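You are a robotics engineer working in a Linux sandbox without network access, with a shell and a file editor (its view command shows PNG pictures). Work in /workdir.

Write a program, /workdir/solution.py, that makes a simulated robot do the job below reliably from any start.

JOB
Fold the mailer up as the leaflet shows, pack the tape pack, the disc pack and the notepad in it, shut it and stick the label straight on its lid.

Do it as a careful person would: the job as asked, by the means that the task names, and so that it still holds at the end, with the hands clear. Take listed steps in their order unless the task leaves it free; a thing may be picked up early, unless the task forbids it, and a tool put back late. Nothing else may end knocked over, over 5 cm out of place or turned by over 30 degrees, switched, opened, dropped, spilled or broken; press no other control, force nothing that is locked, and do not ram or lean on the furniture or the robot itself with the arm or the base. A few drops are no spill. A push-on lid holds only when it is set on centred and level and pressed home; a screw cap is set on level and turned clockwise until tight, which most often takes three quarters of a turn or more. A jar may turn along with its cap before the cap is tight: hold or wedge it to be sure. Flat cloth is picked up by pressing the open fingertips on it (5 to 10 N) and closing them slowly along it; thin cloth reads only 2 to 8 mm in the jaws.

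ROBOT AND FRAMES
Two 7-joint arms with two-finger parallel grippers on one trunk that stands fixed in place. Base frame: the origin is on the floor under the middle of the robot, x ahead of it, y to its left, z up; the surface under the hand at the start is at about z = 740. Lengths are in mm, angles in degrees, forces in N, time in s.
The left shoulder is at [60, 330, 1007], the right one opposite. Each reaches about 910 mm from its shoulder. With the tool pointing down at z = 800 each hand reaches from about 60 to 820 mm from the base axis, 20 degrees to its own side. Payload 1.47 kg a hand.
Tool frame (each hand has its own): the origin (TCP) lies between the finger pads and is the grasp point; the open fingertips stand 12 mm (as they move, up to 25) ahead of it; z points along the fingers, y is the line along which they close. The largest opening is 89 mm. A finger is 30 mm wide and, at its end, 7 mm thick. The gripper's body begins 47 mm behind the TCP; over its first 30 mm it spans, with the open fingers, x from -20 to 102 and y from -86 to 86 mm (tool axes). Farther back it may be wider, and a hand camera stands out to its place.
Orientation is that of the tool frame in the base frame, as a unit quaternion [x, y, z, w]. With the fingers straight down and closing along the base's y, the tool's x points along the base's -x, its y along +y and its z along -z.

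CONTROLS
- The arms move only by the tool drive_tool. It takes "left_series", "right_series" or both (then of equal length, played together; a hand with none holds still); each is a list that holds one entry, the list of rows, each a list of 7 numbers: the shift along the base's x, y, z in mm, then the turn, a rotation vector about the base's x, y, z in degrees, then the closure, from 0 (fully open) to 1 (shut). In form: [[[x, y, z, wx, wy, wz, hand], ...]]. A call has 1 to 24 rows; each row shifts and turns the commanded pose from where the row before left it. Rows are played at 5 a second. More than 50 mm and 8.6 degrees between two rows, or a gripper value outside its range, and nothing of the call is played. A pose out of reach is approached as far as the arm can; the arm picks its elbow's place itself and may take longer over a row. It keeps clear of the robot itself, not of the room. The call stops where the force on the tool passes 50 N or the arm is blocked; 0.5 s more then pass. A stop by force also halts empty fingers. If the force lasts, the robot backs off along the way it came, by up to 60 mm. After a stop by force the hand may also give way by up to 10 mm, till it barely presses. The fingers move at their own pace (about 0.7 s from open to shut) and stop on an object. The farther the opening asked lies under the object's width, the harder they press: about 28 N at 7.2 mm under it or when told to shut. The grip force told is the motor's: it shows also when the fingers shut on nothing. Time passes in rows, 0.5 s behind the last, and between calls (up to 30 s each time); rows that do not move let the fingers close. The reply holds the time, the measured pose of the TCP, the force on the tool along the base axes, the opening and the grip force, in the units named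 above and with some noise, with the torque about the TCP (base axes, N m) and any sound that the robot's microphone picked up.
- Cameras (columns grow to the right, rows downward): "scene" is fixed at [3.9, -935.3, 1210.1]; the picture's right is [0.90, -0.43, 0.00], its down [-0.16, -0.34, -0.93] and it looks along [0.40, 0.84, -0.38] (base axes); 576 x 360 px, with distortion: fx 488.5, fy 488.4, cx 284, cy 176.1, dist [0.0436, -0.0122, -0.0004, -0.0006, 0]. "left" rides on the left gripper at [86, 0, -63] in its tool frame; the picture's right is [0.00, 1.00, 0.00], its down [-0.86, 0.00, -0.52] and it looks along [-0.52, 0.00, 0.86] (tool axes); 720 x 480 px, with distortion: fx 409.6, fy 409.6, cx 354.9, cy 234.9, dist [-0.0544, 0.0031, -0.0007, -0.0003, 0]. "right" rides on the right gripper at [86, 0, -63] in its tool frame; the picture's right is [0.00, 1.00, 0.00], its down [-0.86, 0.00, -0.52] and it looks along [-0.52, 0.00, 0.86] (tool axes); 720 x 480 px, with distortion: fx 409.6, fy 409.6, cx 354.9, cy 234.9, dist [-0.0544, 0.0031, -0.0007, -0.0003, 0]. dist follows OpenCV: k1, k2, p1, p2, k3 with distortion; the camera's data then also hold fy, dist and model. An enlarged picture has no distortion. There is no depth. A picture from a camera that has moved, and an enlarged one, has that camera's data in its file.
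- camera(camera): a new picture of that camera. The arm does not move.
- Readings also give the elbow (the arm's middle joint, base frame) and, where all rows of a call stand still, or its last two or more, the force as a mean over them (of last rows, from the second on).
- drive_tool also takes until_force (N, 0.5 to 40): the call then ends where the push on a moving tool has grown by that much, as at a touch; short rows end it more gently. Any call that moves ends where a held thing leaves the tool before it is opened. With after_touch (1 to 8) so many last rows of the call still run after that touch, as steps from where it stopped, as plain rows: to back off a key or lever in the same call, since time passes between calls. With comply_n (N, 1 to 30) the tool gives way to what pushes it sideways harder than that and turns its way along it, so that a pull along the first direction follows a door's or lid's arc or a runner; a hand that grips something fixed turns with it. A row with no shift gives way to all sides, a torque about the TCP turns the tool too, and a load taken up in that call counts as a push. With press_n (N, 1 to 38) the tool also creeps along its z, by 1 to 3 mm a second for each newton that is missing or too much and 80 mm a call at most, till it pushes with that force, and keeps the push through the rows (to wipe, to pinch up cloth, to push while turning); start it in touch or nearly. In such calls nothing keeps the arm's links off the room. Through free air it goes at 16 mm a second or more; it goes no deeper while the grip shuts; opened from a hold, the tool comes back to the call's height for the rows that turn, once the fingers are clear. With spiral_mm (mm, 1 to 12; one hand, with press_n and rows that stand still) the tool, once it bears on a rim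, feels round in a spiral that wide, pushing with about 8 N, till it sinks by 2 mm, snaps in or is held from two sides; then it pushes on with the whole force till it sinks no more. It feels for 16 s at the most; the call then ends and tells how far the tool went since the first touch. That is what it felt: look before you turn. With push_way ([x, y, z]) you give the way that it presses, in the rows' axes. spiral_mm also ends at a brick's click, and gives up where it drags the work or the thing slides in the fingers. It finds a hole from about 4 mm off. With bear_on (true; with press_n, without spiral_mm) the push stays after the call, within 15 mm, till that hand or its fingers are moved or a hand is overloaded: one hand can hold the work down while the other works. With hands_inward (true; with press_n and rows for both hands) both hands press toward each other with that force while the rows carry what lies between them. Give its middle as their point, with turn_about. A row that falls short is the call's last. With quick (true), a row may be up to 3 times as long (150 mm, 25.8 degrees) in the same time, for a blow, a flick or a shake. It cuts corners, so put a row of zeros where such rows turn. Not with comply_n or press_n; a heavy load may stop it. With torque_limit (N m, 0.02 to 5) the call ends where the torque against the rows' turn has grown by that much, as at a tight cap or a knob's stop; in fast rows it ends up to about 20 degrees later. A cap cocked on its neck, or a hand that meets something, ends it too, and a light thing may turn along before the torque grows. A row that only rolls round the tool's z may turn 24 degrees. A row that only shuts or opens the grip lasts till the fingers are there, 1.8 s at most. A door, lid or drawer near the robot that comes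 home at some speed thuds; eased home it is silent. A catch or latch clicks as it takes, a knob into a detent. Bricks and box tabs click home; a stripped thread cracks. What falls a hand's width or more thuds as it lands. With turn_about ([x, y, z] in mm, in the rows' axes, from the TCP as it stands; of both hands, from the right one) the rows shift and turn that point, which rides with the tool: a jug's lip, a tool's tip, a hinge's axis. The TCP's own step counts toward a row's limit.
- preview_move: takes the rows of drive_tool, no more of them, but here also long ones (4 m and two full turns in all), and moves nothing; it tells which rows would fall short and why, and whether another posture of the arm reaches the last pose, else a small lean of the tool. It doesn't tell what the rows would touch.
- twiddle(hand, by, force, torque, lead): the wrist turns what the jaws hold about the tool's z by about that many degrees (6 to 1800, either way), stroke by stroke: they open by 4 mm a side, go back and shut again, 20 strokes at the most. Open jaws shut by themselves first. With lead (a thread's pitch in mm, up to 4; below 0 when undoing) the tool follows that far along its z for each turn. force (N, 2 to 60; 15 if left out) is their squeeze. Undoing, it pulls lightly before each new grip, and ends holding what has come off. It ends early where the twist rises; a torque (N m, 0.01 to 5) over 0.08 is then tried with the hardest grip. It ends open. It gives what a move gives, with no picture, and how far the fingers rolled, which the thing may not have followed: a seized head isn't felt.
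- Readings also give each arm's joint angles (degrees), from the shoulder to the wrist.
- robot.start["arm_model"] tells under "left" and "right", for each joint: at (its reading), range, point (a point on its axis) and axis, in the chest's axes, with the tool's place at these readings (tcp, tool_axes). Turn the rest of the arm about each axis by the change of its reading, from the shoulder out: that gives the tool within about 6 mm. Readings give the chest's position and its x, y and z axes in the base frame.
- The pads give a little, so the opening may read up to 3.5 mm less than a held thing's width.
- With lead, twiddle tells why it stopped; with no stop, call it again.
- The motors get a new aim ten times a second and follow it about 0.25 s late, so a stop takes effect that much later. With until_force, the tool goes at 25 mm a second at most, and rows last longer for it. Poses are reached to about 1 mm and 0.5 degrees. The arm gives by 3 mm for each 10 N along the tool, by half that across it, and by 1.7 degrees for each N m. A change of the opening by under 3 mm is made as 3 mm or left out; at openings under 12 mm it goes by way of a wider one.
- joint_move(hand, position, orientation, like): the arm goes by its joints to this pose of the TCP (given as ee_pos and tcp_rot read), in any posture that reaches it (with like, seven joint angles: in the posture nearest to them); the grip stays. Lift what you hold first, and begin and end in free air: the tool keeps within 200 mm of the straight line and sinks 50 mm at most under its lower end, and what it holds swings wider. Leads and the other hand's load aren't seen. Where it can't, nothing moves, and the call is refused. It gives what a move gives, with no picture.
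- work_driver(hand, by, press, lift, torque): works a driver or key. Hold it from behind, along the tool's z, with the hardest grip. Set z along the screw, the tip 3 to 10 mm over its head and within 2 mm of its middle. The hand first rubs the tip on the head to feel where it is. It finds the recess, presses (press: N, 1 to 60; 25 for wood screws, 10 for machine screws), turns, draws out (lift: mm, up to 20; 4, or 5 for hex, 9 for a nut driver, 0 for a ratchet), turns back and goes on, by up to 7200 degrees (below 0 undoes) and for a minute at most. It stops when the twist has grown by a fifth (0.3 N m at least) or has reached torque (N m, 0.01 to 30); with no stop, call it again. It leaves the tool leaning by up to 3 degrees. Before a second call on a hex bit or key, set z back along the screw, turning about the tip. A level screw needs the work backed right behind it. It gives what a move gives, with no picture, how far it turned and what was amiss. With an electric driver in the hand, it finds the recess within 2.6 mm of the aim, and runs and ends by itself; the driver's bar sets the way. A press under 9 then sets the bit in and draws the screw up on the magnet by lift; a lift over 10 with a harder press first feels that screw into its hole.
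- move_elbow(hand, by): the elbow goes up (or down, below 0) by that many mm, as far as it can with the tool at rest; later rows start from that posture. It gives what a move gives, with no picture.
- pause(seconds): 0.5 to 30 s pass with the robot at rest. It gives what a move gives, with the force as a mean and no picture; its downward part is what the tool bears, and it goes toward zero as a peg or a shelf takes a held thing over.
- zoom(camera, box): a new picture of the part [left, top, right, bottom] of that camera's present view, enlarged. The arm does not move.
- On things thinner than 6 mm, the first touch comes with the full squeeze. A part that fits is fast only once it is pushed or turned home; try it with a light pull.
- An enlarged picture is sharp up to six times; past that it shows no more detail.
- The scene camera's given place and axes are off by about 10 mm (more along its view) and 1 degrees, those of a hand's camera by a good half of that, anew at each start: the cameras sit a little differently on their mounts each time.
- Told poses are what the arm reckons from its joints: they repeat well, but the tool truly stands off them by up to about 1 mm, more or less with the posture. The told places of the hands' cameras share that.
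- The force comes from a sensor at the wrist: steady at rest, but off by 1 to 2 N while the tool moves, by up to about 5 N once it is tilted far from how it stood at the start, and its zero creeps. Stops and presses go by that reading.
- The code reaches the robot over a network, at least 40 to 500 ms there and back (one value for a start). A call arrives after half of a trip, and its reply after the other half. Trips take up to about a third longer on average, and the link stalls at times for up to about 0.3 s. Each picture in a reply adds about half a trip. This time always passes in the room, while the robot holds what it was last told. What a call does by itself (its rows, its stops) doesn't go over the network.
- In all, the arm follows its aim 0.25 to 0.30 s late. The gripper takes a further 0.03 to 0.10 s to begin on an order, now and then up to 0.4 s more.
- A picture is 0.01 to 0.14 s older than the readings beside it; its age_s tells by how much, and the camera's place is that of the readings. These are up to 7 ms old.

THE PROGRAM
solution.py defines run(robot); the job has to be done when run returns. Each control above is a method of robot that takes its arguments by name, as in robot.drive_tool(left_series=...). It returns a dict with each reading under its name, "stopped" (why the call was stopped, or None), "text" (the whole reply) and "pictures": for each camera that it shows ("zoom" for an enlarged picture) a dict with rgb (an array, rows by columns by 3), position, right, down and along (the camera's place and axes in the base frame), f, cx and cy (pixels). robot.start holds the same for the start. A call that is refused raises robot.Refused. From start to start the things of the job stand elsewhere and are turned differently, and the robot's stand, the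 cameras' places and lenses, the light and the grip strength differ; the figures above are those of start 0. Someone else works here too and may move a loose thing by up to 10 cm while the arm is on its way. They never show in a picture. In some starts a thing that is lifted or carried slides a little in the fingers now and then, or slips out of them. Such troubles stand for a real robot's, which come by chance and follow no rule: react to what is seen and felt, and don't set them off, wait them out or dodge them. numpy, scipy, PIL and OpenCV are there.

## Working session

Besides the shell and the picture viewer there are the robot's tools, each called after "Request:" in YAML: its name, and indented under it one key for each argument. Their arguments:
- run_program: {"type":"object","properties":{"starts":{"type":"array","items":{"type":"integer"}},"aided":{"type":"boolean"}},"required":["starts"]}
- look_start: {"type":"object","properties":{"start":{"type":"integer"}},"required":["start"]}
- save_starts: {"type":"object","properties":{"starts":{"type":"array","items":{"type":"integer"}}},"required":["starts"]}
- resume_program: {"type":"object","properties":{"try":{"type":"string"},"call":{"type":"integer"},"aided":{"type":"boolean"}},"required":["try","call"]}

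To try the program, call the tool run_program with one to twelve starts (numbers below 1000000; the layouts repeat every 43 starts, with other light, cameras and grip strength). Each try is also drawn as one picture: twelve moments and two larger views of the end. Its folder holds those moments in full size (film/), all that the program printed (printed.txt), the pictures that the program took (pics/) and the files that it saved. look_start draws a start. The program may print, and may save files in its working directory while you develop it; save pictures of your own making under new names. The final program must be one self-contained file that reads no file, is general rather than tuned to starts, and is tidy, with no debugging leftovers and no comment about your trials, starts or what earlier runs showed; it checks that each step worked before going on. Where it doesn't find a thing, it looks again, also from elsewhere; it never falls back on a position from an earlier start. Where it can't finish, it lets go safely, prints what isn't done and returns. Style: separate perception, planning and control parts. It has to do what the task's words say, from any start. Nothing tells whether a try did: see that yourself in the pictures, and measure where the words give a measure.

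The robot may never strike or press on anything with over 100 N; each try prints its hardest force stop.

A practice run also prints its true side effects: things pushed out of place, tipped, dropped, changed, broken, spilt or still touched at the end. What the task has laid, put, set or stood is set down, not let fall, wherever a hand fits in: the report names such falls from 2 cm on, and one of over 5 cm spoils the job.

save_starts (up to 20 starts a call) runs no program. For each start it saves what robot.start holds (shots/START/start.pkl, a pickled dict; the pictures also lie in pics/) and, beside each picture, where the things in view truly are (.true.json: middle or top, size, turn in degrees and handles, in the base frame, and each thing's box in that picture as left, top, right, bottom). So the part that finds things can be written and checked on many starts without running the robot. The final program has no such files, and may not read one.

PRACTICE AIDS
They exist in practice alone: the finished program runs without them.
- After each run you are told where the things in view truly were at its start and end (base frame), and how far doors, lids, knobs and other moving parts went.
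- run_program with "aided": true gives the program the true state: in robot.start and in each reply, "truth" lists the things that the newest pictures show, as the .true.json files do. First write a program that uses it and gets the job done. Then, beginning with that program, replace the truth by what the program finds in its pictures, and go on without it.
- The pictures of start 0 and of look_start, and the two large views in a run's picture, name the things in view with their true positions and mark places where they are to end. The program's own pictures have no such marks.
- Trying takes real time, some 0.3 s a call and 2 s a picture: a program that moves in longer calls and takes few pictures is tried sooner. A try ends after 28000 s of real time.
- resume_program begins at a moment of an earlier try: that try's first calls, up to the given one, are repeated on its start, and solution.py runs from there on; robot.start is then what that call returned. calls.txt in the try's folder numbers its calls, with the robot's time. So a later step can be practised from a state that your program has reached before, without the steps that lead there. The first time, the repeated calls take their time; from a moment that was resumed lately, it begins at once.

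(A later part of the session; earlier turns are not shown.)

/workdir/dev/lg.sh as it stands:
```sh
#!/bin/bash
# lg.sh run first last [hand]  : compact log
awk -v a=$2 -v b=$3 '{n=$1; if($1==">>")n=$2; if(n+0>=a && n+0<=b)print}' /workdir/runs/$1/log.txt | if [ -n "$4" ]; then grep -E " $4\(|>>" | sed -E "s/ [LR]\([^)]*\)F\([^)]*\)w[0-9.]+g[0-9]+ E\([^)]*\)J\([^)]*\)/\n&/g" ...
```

Request:
run_program:
  starts: [129,130,134,135,152,154,155,156,157,160,161,162]
  aided: true

```text
start 129: the program ran to its end; ended at 908 s after 401 calls; force stops 0; side effects: none; picture: runs/084_start129/film.png
truly, at the start (base frame, mm): mailer middle [384.0, -91.0, 741.0], turned -123.0 degrees; tape pack middle [273.0, 283.0, 756.0], turned -84.0 degrees; mailer inside top [388.0, -93.0, 743.0], turned -123.0 degrees; disc pack middle [373.0, 288.0, 756.0], turned -91.0 degrees; notepad middle [473.0, 294.0, 756.0], turned -82.0 degrees; label middle [271.0, -452.0, 815.0], turned -115.0 degrees; goods board middle [373.0, 288.0, 744.0], turned -87.0 degrees; mailer back wall middle [467.0, -144.0, 741.0], turned to -0.0 degrees (shut 90.0, open 0.0); mailer right back ear middle [397.0, -251.0, 741.0], turned to 0.0 degrees (shut 90.0, open 0.0); mailer left front ear middle [372.0, 69.0, 741.0], turned to -0.0 degrees (shut 90.0, open 0.0); mailer left inner wall middle [503.0, 93.0, 741.0], turned to 0.0 degrees (shut 90.0, open 0.0); mailer lid middle [548.0, -196.0, 741.0], turned to -0.0 degrees (shut 90.0, open 0.0); mailer left wall top middle [482.0, 60.0, 741.0], turned to 0.0 degrees (shut 90.0, open 0.0); mailer right outer wall middle [309.0, -209.0, 741.0], turned to 0.0 degrees (shut 90.0, open 0.0); mailer right lid wing middle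 [484.0, -297.0, 741.0], turned to 0.0 degrees (shut 90.0, open 0.0); mailer left outer wall middle [460.0, 27.0, 741.0], turned to 0.0 degrees (shut 90.0, open 0.0)
truly, at the end (base frame, mm): label middle [468.0, -89.0, 814.0], turned -89.0 degrees; cream t-shirt middle [556.0, 549.0, 775.0], its own corners (two of the hem, then the upper outer ends) [[524.0, 537.0, 753.0], [549.0, 531.0, 746.0], [614.0, 463.0, 746.0], [528.0, 649.0, 747.0]], the middle of its top edge [599.0, 566.0, 747.0], 21% lying open; plywood tub middle [555.0, 550.0, 780.0], turned -90.0 degrees; goods board middle [373.0, 288.0, 744.0], turned -87.0 degrees; label feeder middle [304.0, -468.0, 777.0], turned -115.0 degrees
truly, parts that move: mailer back wall turns from 90 (shut) to 0 (open) degrees: -0 at the start, -0 to 144.8 on the way, 90.7 at the end; mailer right back ear turns from 90 (shut) to 0 (open) degrees: 0 at the start, -7 to 147.1 on the way, 89.6 at the end; mailer left front ear turns from 90 (shut) to 0 (open) degrees: -0 at the start, -38.4 to 141.2 on the way, 89.5 at the end; mailer left inner wall turns from 90 (shut) to 0 (open) degrees: 0 at the start, 0 to 109 on the way, 89.6 at the end; mailer lid turns from 90 (shut) to 0 (open) degrees: -0 at the start, -2.6 to 91.5 on the way, 91.5 at the end; mailer left wall top turns from 90 (shut) to 0 (open) degrees: 0 at the start, 0 to 98.1 on the way, 89.8 at the end; mailer right outer wall turns from 90 (shut) to 0 (open) degrees: 0 at the start, 0 to 90.1 on the way, 89.6 at the end; mailer right lid wing turns from 90 (shut) to 0 (open) degrees: 0 at the start, -1 to 154.2 on the way, 90.1 at the end
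DONE 10

start 130: the program ran to its end; ended at 851 s after 401 calls; force stops 0; side effects: none; picture: runs/084_start130/film.png
truly, at the start (base frame, mm): mailer middle [487.0, -132.0, 741.0], turned -102.0 degrees; tape pack middle [653.0, 237.0, 756.0], turned 95.0 degrees; mailer inside top [491.0, -133.0, 743.0], turned -102.0 degrees; disc pack middle [554.0, 234.0, 756.0], turned 88.0 degrees; notepad middle [454.0, 231.0, 756.0], turned 97.0 degrees; label middle [397.0, -486.0, 815.0], turned -72.0 degrees; mailer left inner wall middle [534.0, 82.0, 741.0], turned to 0.0 degrees (shut 90.0, open 0.0); mailer left wall top middle [526.0, 43.0, 741.0], turned to 0.0 degrees (shut 90.0, open 0.0); mailer left front ear middle [420.0, 13.0, 741.0], turned to -0.0 degrees (shut 90.0, open 0.0); mailer left outer wall middle [517.0, 5.0, 741.0], turned to 0.0 degrees (shut 90.0, open 0.0); mailer front wall middle [392.0, -111.0, 741.0], turned to 0.0 degrees (shut 90.0, open 0.0); goods board middle [554.0, 234.0, 744.0], turned 92.0 degrees; mailer right front ear middle [366.0, -236.0, 741.0], turned to -0.0 degrees (shut 90.0, open 0.0); mailer right outer wall middle [457.0, -269.0, 741.0], turned to 0.0 degrees (shut 90.0, open 0.0); mailer right wall top middle [449.0, -308.0, 741.0], turned to 0.0 degrees (shut 90.0, open 0.0); mailer back wall middle [583.0, -153.0, 741.0], turned to -0.0 degrees (shut 90.0, open 0.0)
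truly, at the end (base frame, mm): label middle [475.0, -97.0, 814.0], turned -89.0 degrees; cream t-shirt middle [606.0, 499.0, 775.0], its own corners (two of the hem, then the upper outer ends) [[574.0, 487.0, 753.0], [600.0, 481.0, 746.0], [664.0, 413.0, 746.0], [578.0, 599.0, 747.0]], the middle of its top edge [649.0, 516.0, 747.0], 21% lying open; plywood tub middle [605.0, 500.0, 780.0], turned -90.0 degrees; goods board middle [554.0, 234.0, 744.0], turned 92.0 degrees; label feeder middle [432.0, -475.0, 777.0], turned -72.0 degrees
truly, parts that move: mailer left inner wall turns from 90 (shut) to 0 (open) degrees: 0 at the start, 0 to 109.7 on the way, 90.3 at the end; mailer left wall top turns from 90 (shut) to 0 (open) degrees: 0 at the start, 0 to 98.5 on the way, 89.1 at the end; mailer left front ear turns from 90 (shut) to 0 (open) degrees: -0 at the start, -36.4 to 140.7 on the way, 89.5 at the end; mailer left outer wall turns from 90 (shut) to 0 (open) degrees: 0 at the start, 0 to 90.2 on the way, 89.6 at the end; mailer front wall turns from 90 (shut) to 0 (open) degrees: 0 at the start, 0 to 150.3 on the way, 89.3 at the end; mailer right front ear turns from 90 (shut) to 0 (open) degrees: -0 at the start, -36.4 to 146.9 on the way, 89.5 at the end; mailer right outer wall turns from 90 (shut) to 0 (open) degrees: 0 at the start, 0 to 90.3 on the way, 89.6 at the end; mailer right wall top turns from 90 (shut) to 0 (open) degrees: 0 at the start, 0 to 98.4 on the way, 91.4 at the end
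DONE 10

start 134: the program ran to its end; ended at 841 s after 406 calls; force stops 0; side effects: none; picture: runs/084_start134/film.png
truly, at the start (base frame, mm): mailer middle [486.0, -121.0, 741.0], turned -93.0 degrees; tape pack middle [420.0, 291.0, 756.0], turned -91.0 degrees; mailer inside top [490.0, -121.0, 743.0], turned -93.0 degrees; disc pack middle [520.0, 284.0, 756.0], turned -98.0 degrees; notepad middle [620.0, 277.0, 756.0], turned -89.0 degrees; label middle [393.0, -451.0, 815.0], turned -116.0 degrees; mailer right front ear middle [382.0, -243.0, 741.0], turned to -0.0 degrees (shut 90.0, open 0.0); mailer right outer wall middle [477.0, -261.0, 741.0], turned to 0.0 degrees (shut 90.0, open 0.0); mailer front wall middle [388.0, -115.0, 741.0], turned to 0.0 degrees (shut 90.0, open 0.0); mailer right wall top middle [475.0, -300.0, 741.0], turned to 0.0 degrees (shut 90.0, open 0.0); mailer right inner wall middle [473.0, -340.0, 741.0], turned to 0.0 degrees (shut 90.0, open 0.0); goods board middle [520.0, 284.0, 744.0], turned -94.0 degrees; mailer right back ear middle [575.0, -254.0, 741.0], turned to 0.0 degrees (shut 90.0, open 0.0); mailer left inner wall middle [498.0, 98.0, 741.0], turned to 0.0 degrees (shut 90.0, open 0.0); mailer back wall middle [584.0, -127.0, 741.0], turned to -0.0 degrees (shut 90.0, open 0.0); mailer left wall top middle [496.0, 59.0, 741.0], turned to 0.0 degrees (shut 90.0, open 0.0)
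truly, at the end (base frame, mm): label middle [470.0, -92.0, 814.0], turned -89.0 degrees; goods board middle [520.0, 284.0, 744.0], turned -94.0 degrees; cream t-shirt middle [656.0, 549.0, 775.0], its own corners (two of the hem, then the upper outer ends) [[624.0, 537.0, 753.0], [649.0, 531.0, 746.0], [714.0, 463.0, 746.0], [628.0, 649.0, 747.0]], the middle of its top edge [699.0, 566.0, 747.0], 21% lying open; plywood tub middle [655.0, 550.0, 780.0], turned -90.0 degrees; label feeder middle [426.0, -467.0, 777.0], turned -116.0 degrees
truly, parts that move: mailer right front ear turns from 90 (shut) to 0 (open) degrees: -0 at the start, -32 to 145.2 on the way, 89.5 at the end; mailer right outer wall turns from 90 (shut) to 0 (open) degrees: 0 at the start, 0 to 90.3 on the way, 89.6 at the end; mailer front wall turns from 90 (shut) to 0 (open) degrees: 0 at the start, 0 to 149.3 on the way, 89.4 at the end; mailer right wall top turns from 90 (shut) to 0 (open) degrees: 0 at the start, -0.1 to 98 on the way, 90.8 at the end; mailer right inner wall turns from 90 (shut) to 0 (open) degrees: 0 at the start, -0.1 to 109.3 on the way, 88.7 at the end; mailer right back ear turns from 90 (shut) to 0 (open) degrees: 0 at the start, -7.3 to 148.3 on the way, 89.6 at the end; mailer left inner wall turns from 90 (shut) to 0 (open) degrees: 0 at the start, 0 to 110 on the way, 90.4 at the end; mailer back wall turns from 90 (shut) to 0 (open) degrees: -0 at the start, -0 to 145.2 on the way, 90.7 at the end
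DONE 10

start 135: the program ran to its end; ended at 817 s after 415 calls; force stops 0; side effects: none; picture: runs/084_start135/film.png
truly, at the start (base frame, mm): mailer middle [386.0, -85.0, 741.0], turned -103.0 degrees; tape pack middle [319.0, 290.0, 756.0], turned -87.0 degrees; mailer inside top [390.0, -86.0, 743.0], turned -103.0 degrees; disc pack middle [419.0, 290.0, 756.0], turned -94.0 degrees; notepad middle [519.0, 289.0, 756.0], turned -85.0 degrees; label middle [377.0, -443.0, 815.0], turned -102.0 degrees; goods board middle [419.0, 290.0, 744.0], turned -90.0 degrees; mailer right back ear middle [451.0, -232.0, 741.0], turned to 0.0 degrees (shut 90.0, open 0.0); mailer right outer wall middle [354.0, -222.0, 741.0], turned to 0.0 degrees (shut 90.0, open 0.0); mailer right wall top middle [345.0, -261.0, 741.0], turned to 0.0 degrees (shut 90.0, open 0.0); mailer back wall middle [481.0, -108.0, 741.0], turned to -0.0 degrees (shut 90.0, open 0.0); mailer left inner wall middle [436.0, 128.0, 741.0], turned to 0.0 degrees (shut 90.0, open 0.0); mailer right inner wall middle [336.0, -299.0, 741.0], turned to 0.0 degrees (shut 90.0, open 0.0); mailer right lid wing middle [548.0, -246.0, 741.0], turned to 0.0 degrees (shut 90.0, open 0.0); mailer right front ear middle [263.0, -188.0, 741.0], turned to -0.0 degrees (shut 90.0, open 0.0); mailer left wall top middle [427.0, 90.0, 741.0], turned to 0.0 degrees (shut 90.0, open 0.0)
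truly, at the end (base frame, mm): label middle [470.0, -89.0, 814.0], turned -89.0 degrees; goods board middle [419.0, 290.0, 744.0], turned -90.0 degrees; cream t-shirt middle [606.0, 549.0, 775.0], its own corners (two of the hem, then the upper outer ends) [[574.0, 537.0, 753.0], [599.0, 531.0, 746.0], [664.0, 463.0, 746.0], [578.0, 649.0, 747.0]], the middle of its top edge [649.0, 566.0, 747.0], 21% lying open; plywood tub middle [605.0, 550.0, 780.0], turned -90.0 degrees; label feeder middle [413.0, -451.0, 777.0], turned -102.0 degrees
truly, parts that move: mailer right back ear turns from 90 (shut) to 0 (open) degrees: 0 at the start, -5 to 145 on the way, 89.6 at the end; mailer right outer wall turns from 90 (shut) to 0 (open) degrees: 0 at the start, 0 to 90.3 on the way, 89.6 at the end; mailer right wall top turns from 90 (shut) to 0 (open) degrees: 0 at the start, 0 to 97.7 on the way, 91.6 at the end; mailer back wall turns from 90 (shut) to 0 (open) degrees: -0 at the start, -0 to 143.9 on the way, 90.7 at the end; mailer left inner wall turns from 90 (shut) to 0 (open) degrees: 0 at the start, 0 to 109.5 on the way, 90.4 at the end; mailer right inner wall turns from 90 (shut) to 0 (open) degrees: 0 at the start, 0 to 107.4 on the way, 87.8 at the end; mailer right lid wing turns from 90 (shut) to 0 (open) degrees: 0 at the start, -0.6 to 155.5 on the way, 91.8 at the end; mailer right front ear turns from 90 (shut) to 0 (open) degrees: -0 at the start, -32.2 to 141.6 on the way, 89.5 at the end
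DONE 10

start 152: the program ran to its end; ended at 907 s after 400 calls; force stops 0; side effects: none; picture: runs/084_start152/film.png
truly, at the start (base frame, mm): mailer middle [470.0, -27.0, 741.0], turned -61.0 degrees; tape pack middle [368.0, 327.0, 756.0], turned -82.0 degrees; mailer inside top [473.0, -25.0, 743.0], turned -61.0 degrees; disc pack middle [467.0, 336.0, 756.0], turned -89.0 degrees; notepad middle [567.0, 345.0, 756.0], turned -80.0 degrees; label middle [383.0, -402.0, 815.0], turned -81.0 degrees; mailer front wall middle [385.0, -75.0, 741.0], turned to 0.0 degrees (shut 90.0, open 0.0); mailer right front ear middle [448.0, -186.0, 741.0], turned to -0.0 degrees (shut 90.0, open 0.0); mailer right outer wall middle [539.0, -149.0, 741.0], turned to 0.0 degrees (shut 90.0, open 0.0); mailer right wall top middle [558.0, -184.0, 741.0], turned to 0.0 degrees (shut 90.0, open 0.0); mailer back wall middle [555.0, 21.0, 741.0], turned to -0.0 degrees (shut 90.0, open 0.0); mailer right back ear middle [617.0, -91.0, 741.0], turned to 0.0 degrees (shut 90.0, open 0.0); mailer left inner wall middle [362.0, 164.0, 741.0], turned to 0.0 degrees (shut 90.0, open 0.0); mailer left front ear middle [323.0, 36.0, 741.0], turned to -0.0 degrees (shut 90.0, open 0.0); mailer right inner wall middle [577.0, -218.0, 741.0], turned to 0.0 degrees (shut 90.0, open 0.0); goods board middle [467.0, 336.0, 744.0], turned -85.0 degrees
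truly, at the end (base frame, mm): label middle [467.0, -91.0, 814.0], turned -91.0 degrees; goods board middle [467.0, 336.0, 744.0], turned -85.0 degrees; cream t-shirt middle [656.0, 599.0, 775.0], its own corners (two of the hem, then the upper outer ends) [[624.0, 587.0, 753.0], [649.0, 581.0, 746.0], [714.0, 513.0, 746.0], [628.0, 699.0, 747.0]], the middle of its top edge [699.0, 616.0, 747.0], 21% lying open; plywood tub middle [655.0, 600.0, 780.0], turned -90.0 degrees; label feeder middle [419.0, -396.0, 777.0], turned -81.0 degrees
truly, parts that move: mailer front wall turns from 90 (shut) to 0 (open) degrees: 0 at the start, 0 to 149.6 on the way, 89.4 at the end; mailer right front ear turns from 90 (shut) to 0 (open) degrees: -0 at the start, -32.9 to 143.4 on the way, 89.5 at the end; mailer right outer wall turns from 90 (shut) to 0 (open) degrees: 0 at the start, -0.1 to 90.3 on the way, 89.6 at the end; mailer right wall top turns from 90 (shut) to 0 (open) degrees: 0 at the start, 0 to 96.4 on the way, 91.1 at the end; mailer back wall turns from 90 (shut) to 0 (open) degrees: -0 at the start, -0 to 145.1 on the way, 90.7 at the end; mailer right back ear turns from 90 (shut) to 0 (open) degrees: 0 at the start, -7.6 to 147.6 on the way, 89.6 at the end; mailer left inner wall turns from 90 (shut) to 0 (open) degrees: 0 at the start, 0 to 109.6 on the way, 90 at the end; mailer left front ear turns from 90 (shut) to 0 (open) degrees: -0 at the start, -32.9 to 141.4 on the way, 89.5 at the end
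DONE 10

start 154: the program ran to its end; ended at 783 s after 409 calls; force stops 0; side effects: none; picture: runs/084_start154/film.png
truly, at the start (base frame, mm): mailer middle [398.0, -43.0, 741.0], turned -107.0 degrees; tape pack middle [320.0, 330.0, 756.0], turned -85.0 degrees; mailer inside top [402.0, -44.0, 743.0], turned -107.0 degrees; disc pack middle [420.0, 333.0, 756.0], turned -92.0 degrees; notepad middle [520.0, 336.0, 756.0], turned -83.0 degrees; label middle [369.0, -386.0, 815.0], turned -102.0 degrees; mailer right lid wing middle [550.0, -214.0, 741.0], turned to 0.0 degrees (shut 90.0, open 0.0); mailer lid middle [584.0, -100.0, 741.0], turned to -0.0 degrees (shut 90.0, open 0.0); mailer right back ear middle [454.0, -193.0, 741.0], turned to 0.0 degrees (shut 90.0, open 0.0); mailer back wall middle [492.0, -72.0, 741.0], turned to -0.0 degrees (shut 90.0, open 0.0); mailer tuck flap middle [673.0, -126.0, 741.0], turned to -0.0 degrees (shut 90.0, open 0.0); mailer right outer wall middle [357.0, -177.0, 741.0], turned to 0.0 degrees (shut 90.0, open 0.0); mailer right wall top middle [346.0, -215.0, 741.0], turned to 0.0 degrees (shut 90.0, open 0.0); mailer left inner wall middle [462.0, 167.0, 741.0], turned to 0.0 degrees (shut 90.0, open 0.0); mailer left lid wing middle [619.0, 15.0, 741.0], turned to 0.0 degrees (shut 90.0, open 0.0); goods board middle [420.0, 333.0, 744.0], turned -88.0 degrees
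truly, at the end (base frame, mm): mailer middle [467.0, -70.0, 741.0], turned -89.0 degrees; label middle [469.0, -90.0, 814.0], turned -90.0 degrees; goods board middle [420.0, 333.0, 744.0], turned -88.0 degrees; cream t-shirt middle [556.0, 599.0, 775.0], its own corners (two of the hem, then the upper outer ends) [[524.0, 587.0, 753.0], [549.0, 581.0, 746.0], [614.0, 513.0, 746.0], [528.0, 699.0, 747.0]], the middle of its top edge [599.0, 616.0, 747.0], 21% lying open; plywood tub middle [555.0, 600.0, 780.0], turned -90.0 degrees; label feeder middle [405.0, -393.0, 777.0], turned -102.0 degrees
truly, parts that move: mailer right lid wing turns from 90 (shut) to 0 (open) degrees: 0 at the start, -2.3 to 154.1 on the way, 90.6 at the end; mailer lid turns from 90 (shut) to 0 (open) degrees: -0 at the start, -2.3 to 91.5 on the way, 91.5 at the end; mailer right back ear turns from 90 (shut) to 0 (open) degrees: 0 at the start, -6.8 to 151.5 on the way, 89.6 at the end; mailer back wall turns from 90 (shut) to 0 (open) degrees: -0 at the start, -0 to 144.8 on the way, 90.7 at the end; mailer tuck flap turns from 90 (shut) to 0 (open) degrees: -0 at the start, -0.8 to 106.9 on the way, 88.1 at the end; mailer right outer wall turns from 90 (shut) to 0 (open) degrees: 0 at the start, 0 to 90.3 on the way, 89.6 at the end; mailer right wall top turns from 90 (shut) to 0 (open) degrees: 0 at the start, 0 to 97.3 on the way, 90.4 at the end; mailer left inner wall turns from 90 (shut) to 0 (open) degrees: 0 at the start, 0 to 108.9 on the way, 89.4 at the end
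DONE 10

start 155: the program ran to its end; ended at 788 s after 415 calls; force stops 0; side effects: none; picture: runs/084_start155/film.png
truly, at the start (base frame, mm): mailer middle [346.0, -105.0, 741.0], turned -100.0 degrees; tape pack middle [306.0, 285.0, 756.0], turned -84.0 degrees; mailer inside top [350.0, -105.0, 743.0], turned -100.0 degrees; disc pack middle [406.0, 290.0, 756.0], turned -91.0 degrees; notepad middle [506.0, 294.0, 756.0], turned -82.0 degrees; label middle [356.0, -460.0, 815.0], turned -87.0 degrees; mailer back wall middle [443.0, -121.0, 741.0], turned to -0.0 degrees (shut 90.0, open 0.0); mailer lid middle [538.0, -137.0, 741.0], turned to -0.0 degrees (shut 90.0, open 0.0); mailer right back ear middle [420.0, -247.0, 741.0], turned to 0.0 degrees (shut 90.0, open 0.0); mailer right lid wing middle [518.0, -255.0, 741.0], turned to 0.0 degrees (shut 90.0, open 0.0); mailer left inner wall middle [383.0, 111.0, 741.0], turned to 0.0 degrees (shut 90.0, open 0.0); mailer left back ear middle [463.0, 5.0, 741.0], turned to 0.0 degrees (shut 90.0, open 0.0); mailer right outer wall middle [323.0, -243.0, 741.0], turned to 0.0 degrees (shut 90.0, open 0.0); goods board middle [406.0, 290.0, 744.0], turned -87.0 degrees; mailer left wall top middle [376.0, 73.0, 741.0], turned to 0.0 degrees (shut 90.0, open 0.0); mailer left lid wing middle [558.0, -19.0, 741.0], turned to 0.0 degrees (shut 90.0, open 0.0)
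truly, at the end (base frame, mm): label middle [470.0, -91.0, 814.0], turned -90.0 degrees; cream t-shirt middle [556.0, 549.0, 775.0], its own corners (two of the hem, then the upper outer ends) [[524.0, 537.0, 753.0], [549.0, 531.0, 746.0], [614.0, 463.0, 746.0], [528.0, 649.0, 747.0]], the middle of its top edge [599.0, 566.0, 747.0], 21% lying open; plywood tub middle [555.0, 550.0, 780.0], turned -90.0 degrees; goods board middle [406.0, 290.0, 744.0], turned -87.0 degrees; label feeder middle [393.0, -458.0, 777.0], turned -87.0 degrees
truly, parts that move: mailer back wall turns from 90 (shut) to 0 (open) degrees: -0 at the start, -0 to 144.4 on the way, 90.7 at the end; mailer lid turns from 90 (shut) to 0 (open) degrees: -0 at the start, -2.6 to 91.5 on the way, 91.5 at the end; mailer right back ear turns from 90 (shut) to 0 (open) degrees: 0 at the start, -6 to 147.7 on the way, 89.6 at the end; mailer right lid wing turns from 90 (shut) to 0 (open) degrees: 0 at the start, -0.2 to 157 on the way, 91.9 at the end; mailer left inner wall turns from 90 (shut) to 0 (open) degrees: 0 at the start, 0 to 110.1 on the way, 91.1 at the end; mailer left back ear turns from 90 (shut) to 0 (open) degrees: 0 at the start, -18.4 to 147.3 on the way, 89.6 at the end; mailer right outer wall turns from 90 (shut) to 0 (open) degrees: 0 at the start, 0 to 90 on the way, 89.6 at the end; mailer left wall top turns from 90 (shut) to 0 (open) degrees: 0 at the start, 0 to 98.5 on the way, 88.3 at the end
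DONE 10

start 156: the program ran to its end; ended at 162 s after 78 calls; force stops 0; side effects: parcel front is still touched; picture: runs/084_start156/film.png
truly, at the start (base frame, mm): mailer middle [374.0, -43.0, 741.0], turned -83.0 degrees; tape pack middle [305.0, 338.0, 756.0], turned -86.0 degrees; mailer inside top [378.0, -43.0, 743.0], turned -83.0 degrees; disc pack middle [405.0, 340.0, 756.0], turned -93.0 degrees; notepad middle [505.0, 341.0, 756.0], turned -84.0 degrees; label middle [342.0, -416.0, 815.0], turned -77.0 degrees; goods board middle [405.0, 340.0, 744.0], turned -89.0 degrees; mailer left inner wall middle [347.0, 174.0, 741.0], turned to 0.0 degrees (shut 90.0, open 0.0); mailer left wall top middle [352.0, 136.0, 741.0], turned to 0.0 degrees (shut 90.0, open 0.0); mailer back wall middle [471.0, -31.0, 741.0], turned to -0.0 degrees (shut 90.0, open 0.0); mailer left back ear middle [454.0, 95.0, 741.0], turned to 0.0 degrees (shut 90.0, open 0.0); mailer front wall middle [277.0, -55.0, 741.0], turned to 0.0 degrees (shut 90.0, open 0.0); mailer left outer wall middle [357.0, 96.0, 741.0], turned to 0.0 degrees (shut 90.0, open 0.0); mailer right outer wall middle [390.0, -182.0, 741.0], turned to 0.0 degrees (shut 90.0, open 0.0); mailer right back ear middle [485.0, -158.0, 741.0], turned to 0.0 degrees (shut 90.0, open 0.0); mailer left lid wing middle [552.0, 99.0, 741.0], turned to 0.0 degrees (shut 90.0, open 0.0)
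truly, at the end (base frame, mm): mailer middle [410.0, -14.0, 742.0], turned -86.0 degrees; tape pack middle [305.0, 338.0, 756.0], turned -86.0 degrees; mailer inside top [414.0, -14.0, 743.0], turned -86.0 degrees; disc pack middle [405.0, 340.0, 756.0], turned -93.0 degrees; notepad middle [505.0, 341.0, 756.0], turned -84.0 degrees; label middle [342.0, -416.0, 815.0], turned -77.0 degrees; mailer front wall middle [348.0, -18.0, 778.0], turned to 88.3 degrees (shut 90.0, open 0.0); mailer right front ear middle [350.0, -145.0, 777.0], turned to -13.3 degrees (shut 90.0, open 0.0); mailer left lid wing middle [591.0, 119.0, 774.0], turned to 0.2 degrees (shut 90.0, open 0.0); mailer left back ear middle [496.0, 120.0, 750.0], turned to 0.1 degrees (shut 90.0, open 0.0); mailer right outer wall middle [420.0, -154.0, 742.0], turned to 0.0 degrees (shut 90.0, open 0.0); mailer left front ear middle [332.0, 108.0, 777.0], turned to -13.3 degrees (shut 90.0, open 0.0); mailer back wall middle [507.0, -7.0, 751.0], turned to 14.7 degrees (shut 90.0, open 0.0); mailer right wall top middle [423.0, -193.0, 742.0], turned to -0.0 degrees (shut 90.0, open 0.0); mailer left outer wall middle [400.0, 126.0, 742.0], turned to 0.1 degrees (shut 90.0, open 0.0); mailer lid middle [600.0, 0.0, 774.0], turned to -1.7 degrees (shut 90.0, open 0.0)
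truly, parts that move: mailer left inner wall turns from 90 (shut) to 0 (open) degrees: 0 at the start, 0 to 0 on the way, 0 at the end; mailer left wall top turns from 90 (shut) to 0 (open) degrees: 0 at the start, 0 to 0 on the way, -0 at the end; mailer back wall turns from 90 (shut) to 0 (open) degrees: -0 at the start, -0 to 97.3 on the way, 14.7 at the end; mailer left back ear turns from 90 (shut) to 0 (open) degrees: 0 at the start, 0 to 0.1 on the way, 0.1 at the end; mailer front wall turns from 90 (shut) to 0 (open) degrees: 0 at the start, 0 to 148.5 on the way, 88.3 at the end; mailer left outer wall turns from 90 (shut) to 0 (open) degrees: 0 at the start, 0 to 0.2 on the way, 0.1 at the end; mailer right outer wall turns from 90 (shut) to 0 (open) degrees: 0 at the start, 0 to 0.1 on the way, 0 at the end; mailer right back ear turns from 90 (shut) to 0 (open) degrees: 0 at the start, 0 to 0 on the way, 0 at the end
FAILED 77 Failure the left hand has no hold of the lid ['stand_up_walls', 'overfold_back_wall', 'must_hold']

start 157: the program ran to its end; ended at 576 s after 280 calls; force stops 0; side effects: none; picture: runs/084_start157/film.png
truly, at the start (base frame, mm): mailer middle [394.0, -74.0, 741.0], turned -119.0 degrees; tape pack middle [323.0, 288.0, 756.0], turned -87.0 degrees; mailer inside top [398.0, -76.0, 743.0], turned -119.0 degrees; disc pack middle [423.0, 289.0, 756.0], turned -94.0 degrees; notepad middle [523.0, 289.0, 756.0], turned -85.0 degrees; label middle [345.0, -400.0, 815.0], turned -110.0 degrees; mailer back wall middle [480.0, -122.0, 741.0], turned to -0.0 degrees (shut 90.0, open 0.0); mailer right back ear middle [417.0, -233.0, 741.0], turned to 0.0 degrees (shut 90.0, open 0.0); mailer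 lid middle [565.0, -168.0, 741.0], turned to -0.0 degrees (shut 90.0, open 0.0); mailer right outer wall middle [327.0, -197.0, 741.0], turned to 0.0 degrees (shut 90.0, open 0.0); mailer right lid wing middle [507.0, -273.0, 741.0], turned to 0.0 degrees (shut 90.0, open 0.0); mailer left back ear middle [541.0, -9.0, 741.0], turned to 0.0 degrees (shut 90.0, open 0.0); mailer right wall top middle [308.0, -232.0, 741.0], turned to 0.0 degrees (shut 90.0, open 0.0); mailer front wall middle [309.0, -27.0, 741.0], turned to 0.0 degrees (shut 90.0, open 0.0); mailer left outer wall middle [462.0, 48.0, 741.0], turned to 0.0 degrees (shut 90.0, open 0.0); mailer left lid wing middle [622.0, -64.0, 741.0], turned to 0.0 degrees (shut 90.0, open 0.0)
truly, at the end (base frame, mm): mailer middle [471.0, -72.0, 741.0], turned -90.0 degrees; tape pack middle [323.0, 288.0, 756.0], turned -87.0 degrees; disc pack middle [438.0, 4.0, 823.0], turned -179.0 degrees; notepad middle [477.0, -72.0, 751.0], turned -179.0 degrees; label middle [345.0, -400.0, 815.0], turned -110.0 degrees; mailer tuck flap middle [534.0, -72.0, 967.0], turned to -0.0 degrees (shut 90.0, open 0.0); mailer left lid wing middle [533.0, 47.0, 875.0], turned to 1.3 degrees (shut 90.0, open 0.0); mailer lid middle [534.0, -72.0, 874.0], turned to -0.3 degrees (shut 90.0, open 0.0); mailer left wall top middle [471.0, 28.0, 815.0], turned to 89.0 degrees (shut 90.0, open 0.0); mailer left outer wall middle [471.0, 31.0, 778.0], turned to 89.6 degrees (shut 90.0, open 0.0); label feeder middle [380.0, -412.0, 777.0], turned -110.0 degrees; mailer back wall middle [533.0, -72.0, 778.0], turned to 89.8 degrees (shut 90.0, open 0.0); mailer right lid wing middle [534.0, -191.0, 875.0], turned to -0.8 degrees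 (shut 90.0, open 0.0); mailer left front ear middle [437.0, 28.0, 777.0], turned to 89.5 degrees (shut 90.0, open 0.0); mailer front wall middle [409.0, -72.0, 778.0], turned to 89.3 degrees (shut 90.0, open 0.0); mailer right wall top middle [472.0, -172.0, 814.0], turned to 91.5 degrees (shut 90.0, open 0.0)
truly, parts that move: mailer back wall turns from 90 (shut) to 0 (open) degrees: -0 at the start, -0 to 144.8 on the way, 89.8 at the end; mailer right back ear turns from 90 (shut) to 0 (open) degrees: 0 at the start, -6.9 to 148.3 on the way, 89.6 at the end; mailer lid turns from 90 (shut) to 0 (open) degrees: -0 at the start, -1 to 10.9 on the way, -0.3 at the end; mailer right outer wall turns from 90 (shut) to 0 (open) degrees: 0 at the start, 0 to 90 on the way, 89.6 at the end; mailer right lid wing turns from 90 (shut) to 0 (open) degrees: 0 at the start, -1.9 to 0.1 on the way, -0.8 at the end; mailer left back ear turns from 90 (shut) to 0 (open) degrees: 0 at the start, -19.5 to 146.9 on the way, 89.5 at the end; mailer right wall top turns from 90 (shut) to 0 (open) degrees: 0 at the start, 0 to 97.9 on the way, 91.5 at the end; mailer front wall turns from 90 (shut) to 0 (open) degrees: 0 at the start, 0 to 150.2 on the way, 89.3 at the end
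FAILED 279 Failure the disc pack was not found ['pack', 'pack_thing', 'is_packed', 'search']

start 160: the program ran to its end; ended at 858 s after 434 calls; force stops 0; side effects: none; picture: runs/084_start160/film.png
truly, at the start (base frame, mm): mailer middle [484.0, -40.0, 741.0], turned -88.0 degrees; tape pack middle [393.0, 339.0, 756.0], turned -91.0 degrees; mailer inside top [488.0, -39.0, 743.0], turned -88.0 degrees; disc pack middle [493.0, 333.0, 756.0], turned -98.0 degrees; notepad middle [593.0, 326.0, 756.0], turned -89.0 degrees; label middle [354.0, -404.0, 815.0], turned -123.0 degrees; goods board middle [493.0, 333.0, 744.0], turned -94.0 degrees; mailer left inner wall middle [475.0, 179.0, 741.0], turned to 0.0 degrees (shut 90.0, open 0.0); mailer left wall top middle [476.0, 140.0, 741.0], turned to 0.0 degrees (shut 90.0, open 0.0); mailer right front ear middle [392.0, -171.0, 741.0], turned to -0.0 degrees (shut 90.0, open 0.0); mailer right outer wall middle [489.0, -179.0, 741.0], turned to 0.0 degrees (shut 90.0, open 0.0); mailer right wall top middle [491.0, -219.0, 741.0], turned to 0.0 degrees (shut 90.0, open 0.0); mailer left outer wall middle [478.0, 100.0, 741.0], turned to 0.0 degrees (shut 90.0, open 0.0); mailer right inner wall middle [493.0, -258.0, 741.0], turned to 0.0 degrees (shut 90.0, open 0.0); mailer front wall middle [386.0, -44.0, 741.0], turned to 0.0 degrees (shut 90.0, open 0.0); mailer left front ear middle [382.0, 84.0, 741.0], turned to -0.0 degrees (shut 90.0, open 0.0)
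truly, at the end (base frame, mm): label middle [473.0, -95.0, 814.0], turned -90.0 degrees; goods board middle [493.0, 333.0, 744.0], turned -94.0 degrees; cream t-shirt middle [656.0, 599.0, 775.0], its own corners (two of the hem, then the upper outer ends) [[624.0, 587.0, 753.0], [649.0, 581.0, 746.0], [714.0, 513.0, 746.0], [628.0, 699.0, 747.0]], the middle of its top edge [699.0, 616.0, 747.0], 21% lying open; plywood tub middle [655.0, 600.0, 780.0], turned -90.0 degrees; label feeder middle [384.0, -424.0, 777.0], turned -123.0 degrees
truly, parts that move: mailer left inner wall turns from 90 (shut) to 0 (open) degrees: 0 at the start, 0 to 108.7 on the way, 89.9 at the end; mailer left wall top turns from 90 (shut) to 0 (open) degrees: 0 at the start, 0 to 98.4 on the way, 89.6 at the end; mailer right front ear turns from 90 (shut) to 0 (open) degrees: -0 at the start, -30.6 to 143.5 on the way, 89.5 at the end; mailer right outer wall turns from 90 (shut) to 0 (open) degrees: 0 at the start, 0 to 90.3 on the way, 89.6 at the end; mailer right wall top turns from 90 (shut) to 0 (open) degrees: 0 at the start, 0 to 97.8 on the way, 90.2 at the end; mailer left outer wall turns from 90 (shut) to 0 (open) degrees: 0 at the start, 0 to 90.3 on the way, 89.6 at the end; mailer right inner wall turns from 90 (shut) to 0 (open) degrees: 0 at the start, 0 to 108.3 on the way, 89.3 at the end; mailer front wall turns from 90 (shut) to 0 (open) degrees: 0 at the start, 0 to 149 on the way, 89.3 at the end
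DONE 10

start 161: the program ran to its end; ended at 575 s after 256 calls; force stops 1, the hardest at 50 N; side effects: none; picture: runs/084_start161/film.png
truly, at the start (base frame, mm): mailer middle [436.0, -67.0, 741.0], turned -66.0 degrees; tape pack middle [345.0, 339.0, 756.0], turned -87.0 degrees; mailer inside top [439.0, -66.0, 743.0], turned -66.0 degrees; disc pack middle [445.0, 340.0, 756.0], turned -94.0 degrees; notepad middle [545.0, 340.0, 756.0], turned -85.0 degrees; label middle [331.0, -408.0, 815.0], turned -58.0 degrees; goods board middle [445.0, 340.0, 744.0], turned -90.0 degrees; mailer right outer wall middle [493.0, -195.0, 741.0], turned to 0.0 degrees (shut 90.0, open 0.0); mailer front wall middle [346.0, -107.0, 741.0], turned to 0.0 degrees (shut 90.0, open 0.0); mailer right front ear middle [400.0, -223.0, 741.0], turned to -0.0 degrees (shut 90.0, open 0.0); mailer left inner wall middle [346.0, 133.0, 741.0], turned to 0.0 degrees (shut 90.0, open 0.0); mailer right wall top middle [509.0, -231.0, 741.0], turned to 0.0 degrees (shut 90.0, open 0.0); mailer back wall middle [525.0, -27.0, 741.0], turned to -0.0 degrees (shut 90.0, open 0.0); mailer right back ear middle [576.0, -144.0, 741.0], turned to 0.0 degrees (shut 90.0, open 0.0); mailer left wall top middle [362.0, 97.0, 741.0], turned to 0.0 degrees (shut 90.0, open 0.0); mailer left back ear middle [472.0, 89.0, 741.0], turned to 0.0 degrees (shut 90.0, open 0.0)
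truly, at the end (base frame, mm): mailer middle [465.0, -73.0, 741.0], turned -88.0 degrees; tape pack middle [345.0, 339.0, 756.0], turned -87.0 degrees; mailer inside top [469.0, -73.0, 743.0], turned -88.0 degrees; disc pack middle [423.0, 79.0, 748.0], turned -178.0 degrees; notepad middle [471.0, -69.0, 751.0], turned -178.0 degrees; label middle [331.0, -408.0, 815.0], turned -58.0 degrees; mailer left wall top middle [462.0, 27.0, 815.0], turned to 89.7 degrees (shut 90.0, open 0.0); mailer left lid wing middle [519.0, 48.0, 875.0], turned to 1.3 degrees (shut 90.0, open 0.0); mailer left outer wall middle [462.0, 30.0, 778.0], turned to 89.6 degrees (shut 90.0, open 0.0); mailer left inner wall middle [462.0, 23.0, 779.0], turned to 89.7 degrees (shut 90.0, open 0.0); mailer left back ear middle [495.0, 28.0, 776.0], turned to 89.6 degrees (shut 90.0, open 0.0); mailer lid middle [524.0, -71.0, 874.0], turned to 1.3 degrees (shut 90.0, open 0.0); mailer front wall middle [403.0, -75.0, 778.0], turned to 89.3 degrees (shut 90.0, open 0.0); mailer back wall middle [526.0, -71.0, 778.0], turned to 90.6 degrees (shut 90.0, open 0.0); mailer tuck flap middle [521.0, -71.0, 967.0], turned to -0.2 degrees (shut 90.0, open 0.0); mailer right wall top middle [469.0, -173.0, 814.0], turned to 91.6 degrees (shut 90.0, open 0.0)
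truly, parts that move: mailer right outer wall turns from 90 (shut) to 0 (open) degrees: 0 at the start, 0 to 90.3 on the way, 89.6 at the end; mailer front wall turns from 90 (shut) to 0 (open) degrees: 0 at the start, 0 to 150.2 on the way, 89.3 at the end; mailer right front ear turns from 90 (shut) to 0 (open) degrees: -0 at the start, -35.8 to 143 on the way, 89.5 at the end; mailer left inner wall turns from 90 (shut) to 0 (open) degrees: 0 at the start, 0 to 109 on the way, 89.7 at the end; mailer right wall top turns from 90 (shut) to 0 (open) degrees: 0 at the start, 0 to 96.4 on the way, 91.6 at the end; mailer back wall turns from 90 (shut) to 0 (open) degrees: -0 at the start, -0 to 144.9 on the way, 90.6 at the end; mailer right back ear turns from 90 (shut) to 0 (open) degrees: 0 at the start, -7.1 to 146 on the way, 89.5 at the end; mailer left wall top turns from 90 (shut) to 0 (open) degrees: 0 at the start, 0 to 97.9 on the way, 89.7 at the end
FAILED 255 Failure a move was stopped in row 5 (left hand): the force on the tool passed its limit at 50 N (the readings are from after the stop); the commanded pose is now the measured one ['pack', 'pack_thing', 'pick', 'move', 'move_both']

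start 162: the program ran to its end; ended at 820 s after 412 calls; force stops 0; side effects: none; picture: runs/084_start162/film.png
truly, at the start (base frame, mm): mailer middle [424.0, -73.0, 741.0], turned -128.0 degrees; tape pack middle [647.0, 283.0, 756.0], turned 90.0 degrees; mailer inside top [427.0, -76.0, 743.0], turned -128.0 degrees; disc pack middle [547.0, 289.0, 756.0], turned 83.0 degrees; notepad middle [447.0, 295.0, 756.0], turned 92.0 degrees; label middle [368.0, -459.0, 815.0], turned -114.0 degrees; mailer right back ear middle [422.0, -233.0, 741.0], turned to 0.0 degrees (shut 90.0, open 0.0); mailer left front ear middle [425.0, 87.0, 741.0], turned to -0.0 degrees (shut 90.0, open 0.0); mailer right outer wall middle [338.0, -184.0, 741.0], turned to -0.0 degrees (shut 90.0, open 0.0); mailer back wall middle [501.0, -133.0, 741.0], turned to -0.0 degrees (shut 90.0, open 0.0); mailer right wall top middle [314.0, -216.0, 741.0], turned to 0.0 degrees (shut 90.0, open 0.0); mailer right lid wing middle [504.0, -287.0, 741.0], turned to 0.0 degrees (shut 90.0, open 0.0); mailer left inner wall middle [558.0, 100.0, 741.0], turned to 0.0 degrees (shut 90.0, open 0.0); mailer right inner wall middle [290.0, -247.0, 741.0], turned to 0.0 degrees (shut 90.0, open 0.0); mailer left wall top middle [534.0, 69.0, 741.0], turned to 0.0 degrees (shut 90.0, open 0.0); goods board middle [547.0, 289.0, 744.0], turned 87.0 degrees
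truly, at the end (base frame, mm): label middle [472.0, -92.0, 814.0], turned -90.0 degrees; goods board middle [547.0, 289.0, 744.0], turned 87.0 degrees; cream t-shirt middle [656.0, 549.0, 775.0], its own corners (two of the hem, then the upper outer ends) [[624.0, 537.0, 753.0], [649.0, 531.0, 746.0], [714.0, 463.0, 746.0], [628.0, 649.0, 747.0]], the middle of its top edge [699.0, 566.0, 747.0], 21% lying open; plywood tub middle [655.0, 550.0, 780.0], turned -90.0 degrees; label feeder middle [401.0, -474.0, 777.0], turned -114.0 degrees; sponge middle [130.0, 638.0, 876.0]
truly, parts that move: mailer right back ear turns from 90 (shut) to 0 (open) degrees: 0 at the start, -5 to 147.4 on the way, 89.6 at the end; mailer left front ear turns from 90 (shut) to 0 (open) degrees: -0 at the start, -37.1 to 142 on the way, 89.5 at the end; mailer right outer wall turns from 90 (shut) to 0 (open) degrees: -0 at the start, -0 to 90.3 on the way, 89.6 at the end; mailer back wall turns from 90 (shut) to 0 (open) degrees: -0 at the start, -0 to 143.9 on the way, 90.7 at the end; mailer right wall top turns from 90 (shut) to 0 (open) degrees: 0 at the start, 0 to 98.2 on the way, 91.2 at the end; mailer right lid wing turns from 90 (shut) to 0 (open) degrees: 0 at the start, -0.8 to 156.2 on the way, 92.3 at the end; mailer left inner wall turns from 90 (shut) to 0 (open) degrees: 0 at the start, 0 to 109.1 on the way, 88 at the end; mailer right inner wall turns from 90 (shut) to 0 (open) degrees: 0 at the start, 0 to 109.1 on the way, 88.3 at the end
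DONE 10
```

```bash
cd /workdir; W=250 bash dev/lg.sh 084_start156 44 78
```

```text
44 lift_front_w L(42,-27,11)F(0,0,1)w0.0g16 E(232,233,1230)J(26,32,12,112,35,45,62)  
45 lift_front_w L(42,-28,10)F(1,0,30)w0.0g14 E(230,235,1232)J(26,31,12,113,36,43,60)  
46 pry_front_wa R(-109,-27,1)F(-15,-2,14)w49.0g10 E(83,-296,1302)J(32,-2,18,162,-8,17,-40)  
47 pry_front_wa R(-107,-29,7)F(-14,1,0)w47.9g8 E(77,-300,1303)J(33,-4,18,162,-7,18,-41) F=4 M(2,-1,2) 1 t0
48 pry_front_wa R(-101,-31,20)F(-17,0,1)w49.0g9 E(66,-308,1304)J(33,-6,17,161,-4,22,-44) F=15 M(4,0,2) 1 t0
49 pry_front_wa R(-92,-30,40)F(-17,-2,6)w49.0g9 E(54,-317,1304)J(34,-9,16,159,-1,27,-47) F=32 M(4,0,1) 1 t0
50 pry_front_wa R(-77,-30,58)F(-14,-5,11)w48.3g8 E(49,-322,1304)J(34,-11,14,157,-1,31,-50) F=51 
51 scoop_front_ R(-102,-26,9)F(0,0,0)w70.4g0 E(82,-297,1302)J(29,-3,21,163,-14,15,-33) F=21 
52 scoop_front_ R(-59,-28,50)F(-3,1,0)w18.7g1 E(64,-311,1304)J(30,-7,16,155,-4,28,-48) F=79 M(4,0,2) 1 t0
53 scoop_front_ R(-59,-28,49)F(3,-1,0)w4.1g18 E(77,-305,1303)J(30,-5,15,151,1,33,-54) F=87 
54 lift_front_w L(40,-25,25)F(0,0,0)w0.0g16 E(224,238,1238)J(26,29,12,113,34,46,63) F=89 M(2,-2,1) -0 t0
55 lift_front_w R(-60,-29,49)F(0,0,2)w2.7g17 E(76,-305,1303)J(30,-5,15,151,2,33,-53)  M(2,-2,2) -0 t0
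56 lift_front_w L(36,179,120)F(0,0,0)w0.0g17 E(30,336,1303)J(19,-16,5,151,22,40,60)  M(1,-2,1) -0 t0
57 lift_front_w L(36,180,310)F(0,0,0)w0.0g16 E(-24,350,1292)J(16,-27,4,128,16,73,68)  
58 lift_front_w* L(134,450,310)F(0,0,0)w0.0g17 E(39,309,1303)J(-25,-15,11,115,3,80,29)  
59 carry R(-61,-29,48)F(-2,0,1)w2.7g18 E(116,-283,1295)J(29,4,15,141,-3,35,-47)  M(1,-3,2) 0 t0
60 take_up_fron* L(11,114,312)F(0,0,0)w0.0g16 E(47,325,1304)J(21,-12,11,111,2,81,124)  
61 take_up_fron L(9,114,324)F(0,0,0)w88.7g0 E(46,325,1304)J(21,-12,11,112,2,81,125)  
62 SEE take_up_fron ag 0.86 err [ 1.2 -0.2] -0.1 moved 0,-3
63 break_back_c* L(114,47,320)F(0,0,0)w88.7g0 E(154,306,1288)J(9,9,10,95,34,77,59)  M(2,0,2) -0 t0
64 break_back_c L(113,39,20)F(1,-1,0)w0.0g15 E(249,286,1232)J(10,31,12,113,44,43,35)  
65 break_back_c L(112,40,12)F(0,-1,1)w0.0g16 E(252,285,1230)J(10,32,12,113,44,42,35)  
66 break_back_c L(112,41,10)F(2,-2,14)w0.0g16 E(252,286,1230)J(10,31,13,114,45,41,33)  
67 break_back_c R(89,-27,169)F(-2,1,2)w3.1g17 E(202,-260,1259)J(23,22,11,93,1,75,-62) F=4 B=97 M(71,-1,63) 1 t97
68 break_back_c R(5,-28,153)F(1,4,-1)w3.1g17 E(127,-286,1294)J(25,6,13,118,3,62,-58) F=37 B=58 M(31,-1,55) 1 t59
69 break_back_c L(110,42,28)F(0,0,0)w0.0g16 E(243,286,1238)J(10,29,12,114,43,44,36)  M(31,-2,55) -0 t59
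70 break_back_c L(116,237,168)F(0,0,0)w0.0g15 E(154,338,1289)J(-6,8,1,117,35,71,28)  
71 break_back_c R(-62,-28,48)F(1,0,2)w2.7g18 E(113,-285,1296)J(28,4,17,142,-2,35,-48) F=89 B=3 M(1,-1,2) -0 t0
72 overfold_fro R(-19,-27,31)F(-3,-2,21)w6.8g20 E(325,-228,1096)J(18,63,15,64,12,110,-63) F=142 B=12 lFE=-8 rFE=-8 M(6,0,1) -0 t0
73 overfold_fro  F=148 lFE=-28 rFE=-28 Lid=-2 M(5,0,1) -0 t0
74 overfold_fro R(-63,-28,48)F(0,0,0)w2.7g17 E(110,-286,1297)J(27,3,18,143,-3,33,-47) F=88 B=14 lFE=-13 rFE=-13 M(-1,-1,2) -0 t0
75 overfold_bac L(190,169,110)F(0,0,0)w70.0g0 E(319,362,1150)J(-7,51,1,77,53,98,98)  M(0,-1,2) -0 t0
76 overfold_bac L(160,117,92)F(0,-1,0)w0.0g15 E(307,342,1173)J(-3,46,2,89,56,90,95)  
77 overfold_bac L(118,118,122)F(0,0,0)w0.0g16 E(225,332,1255)J(-1,24,3,115,60,73,73)  
```

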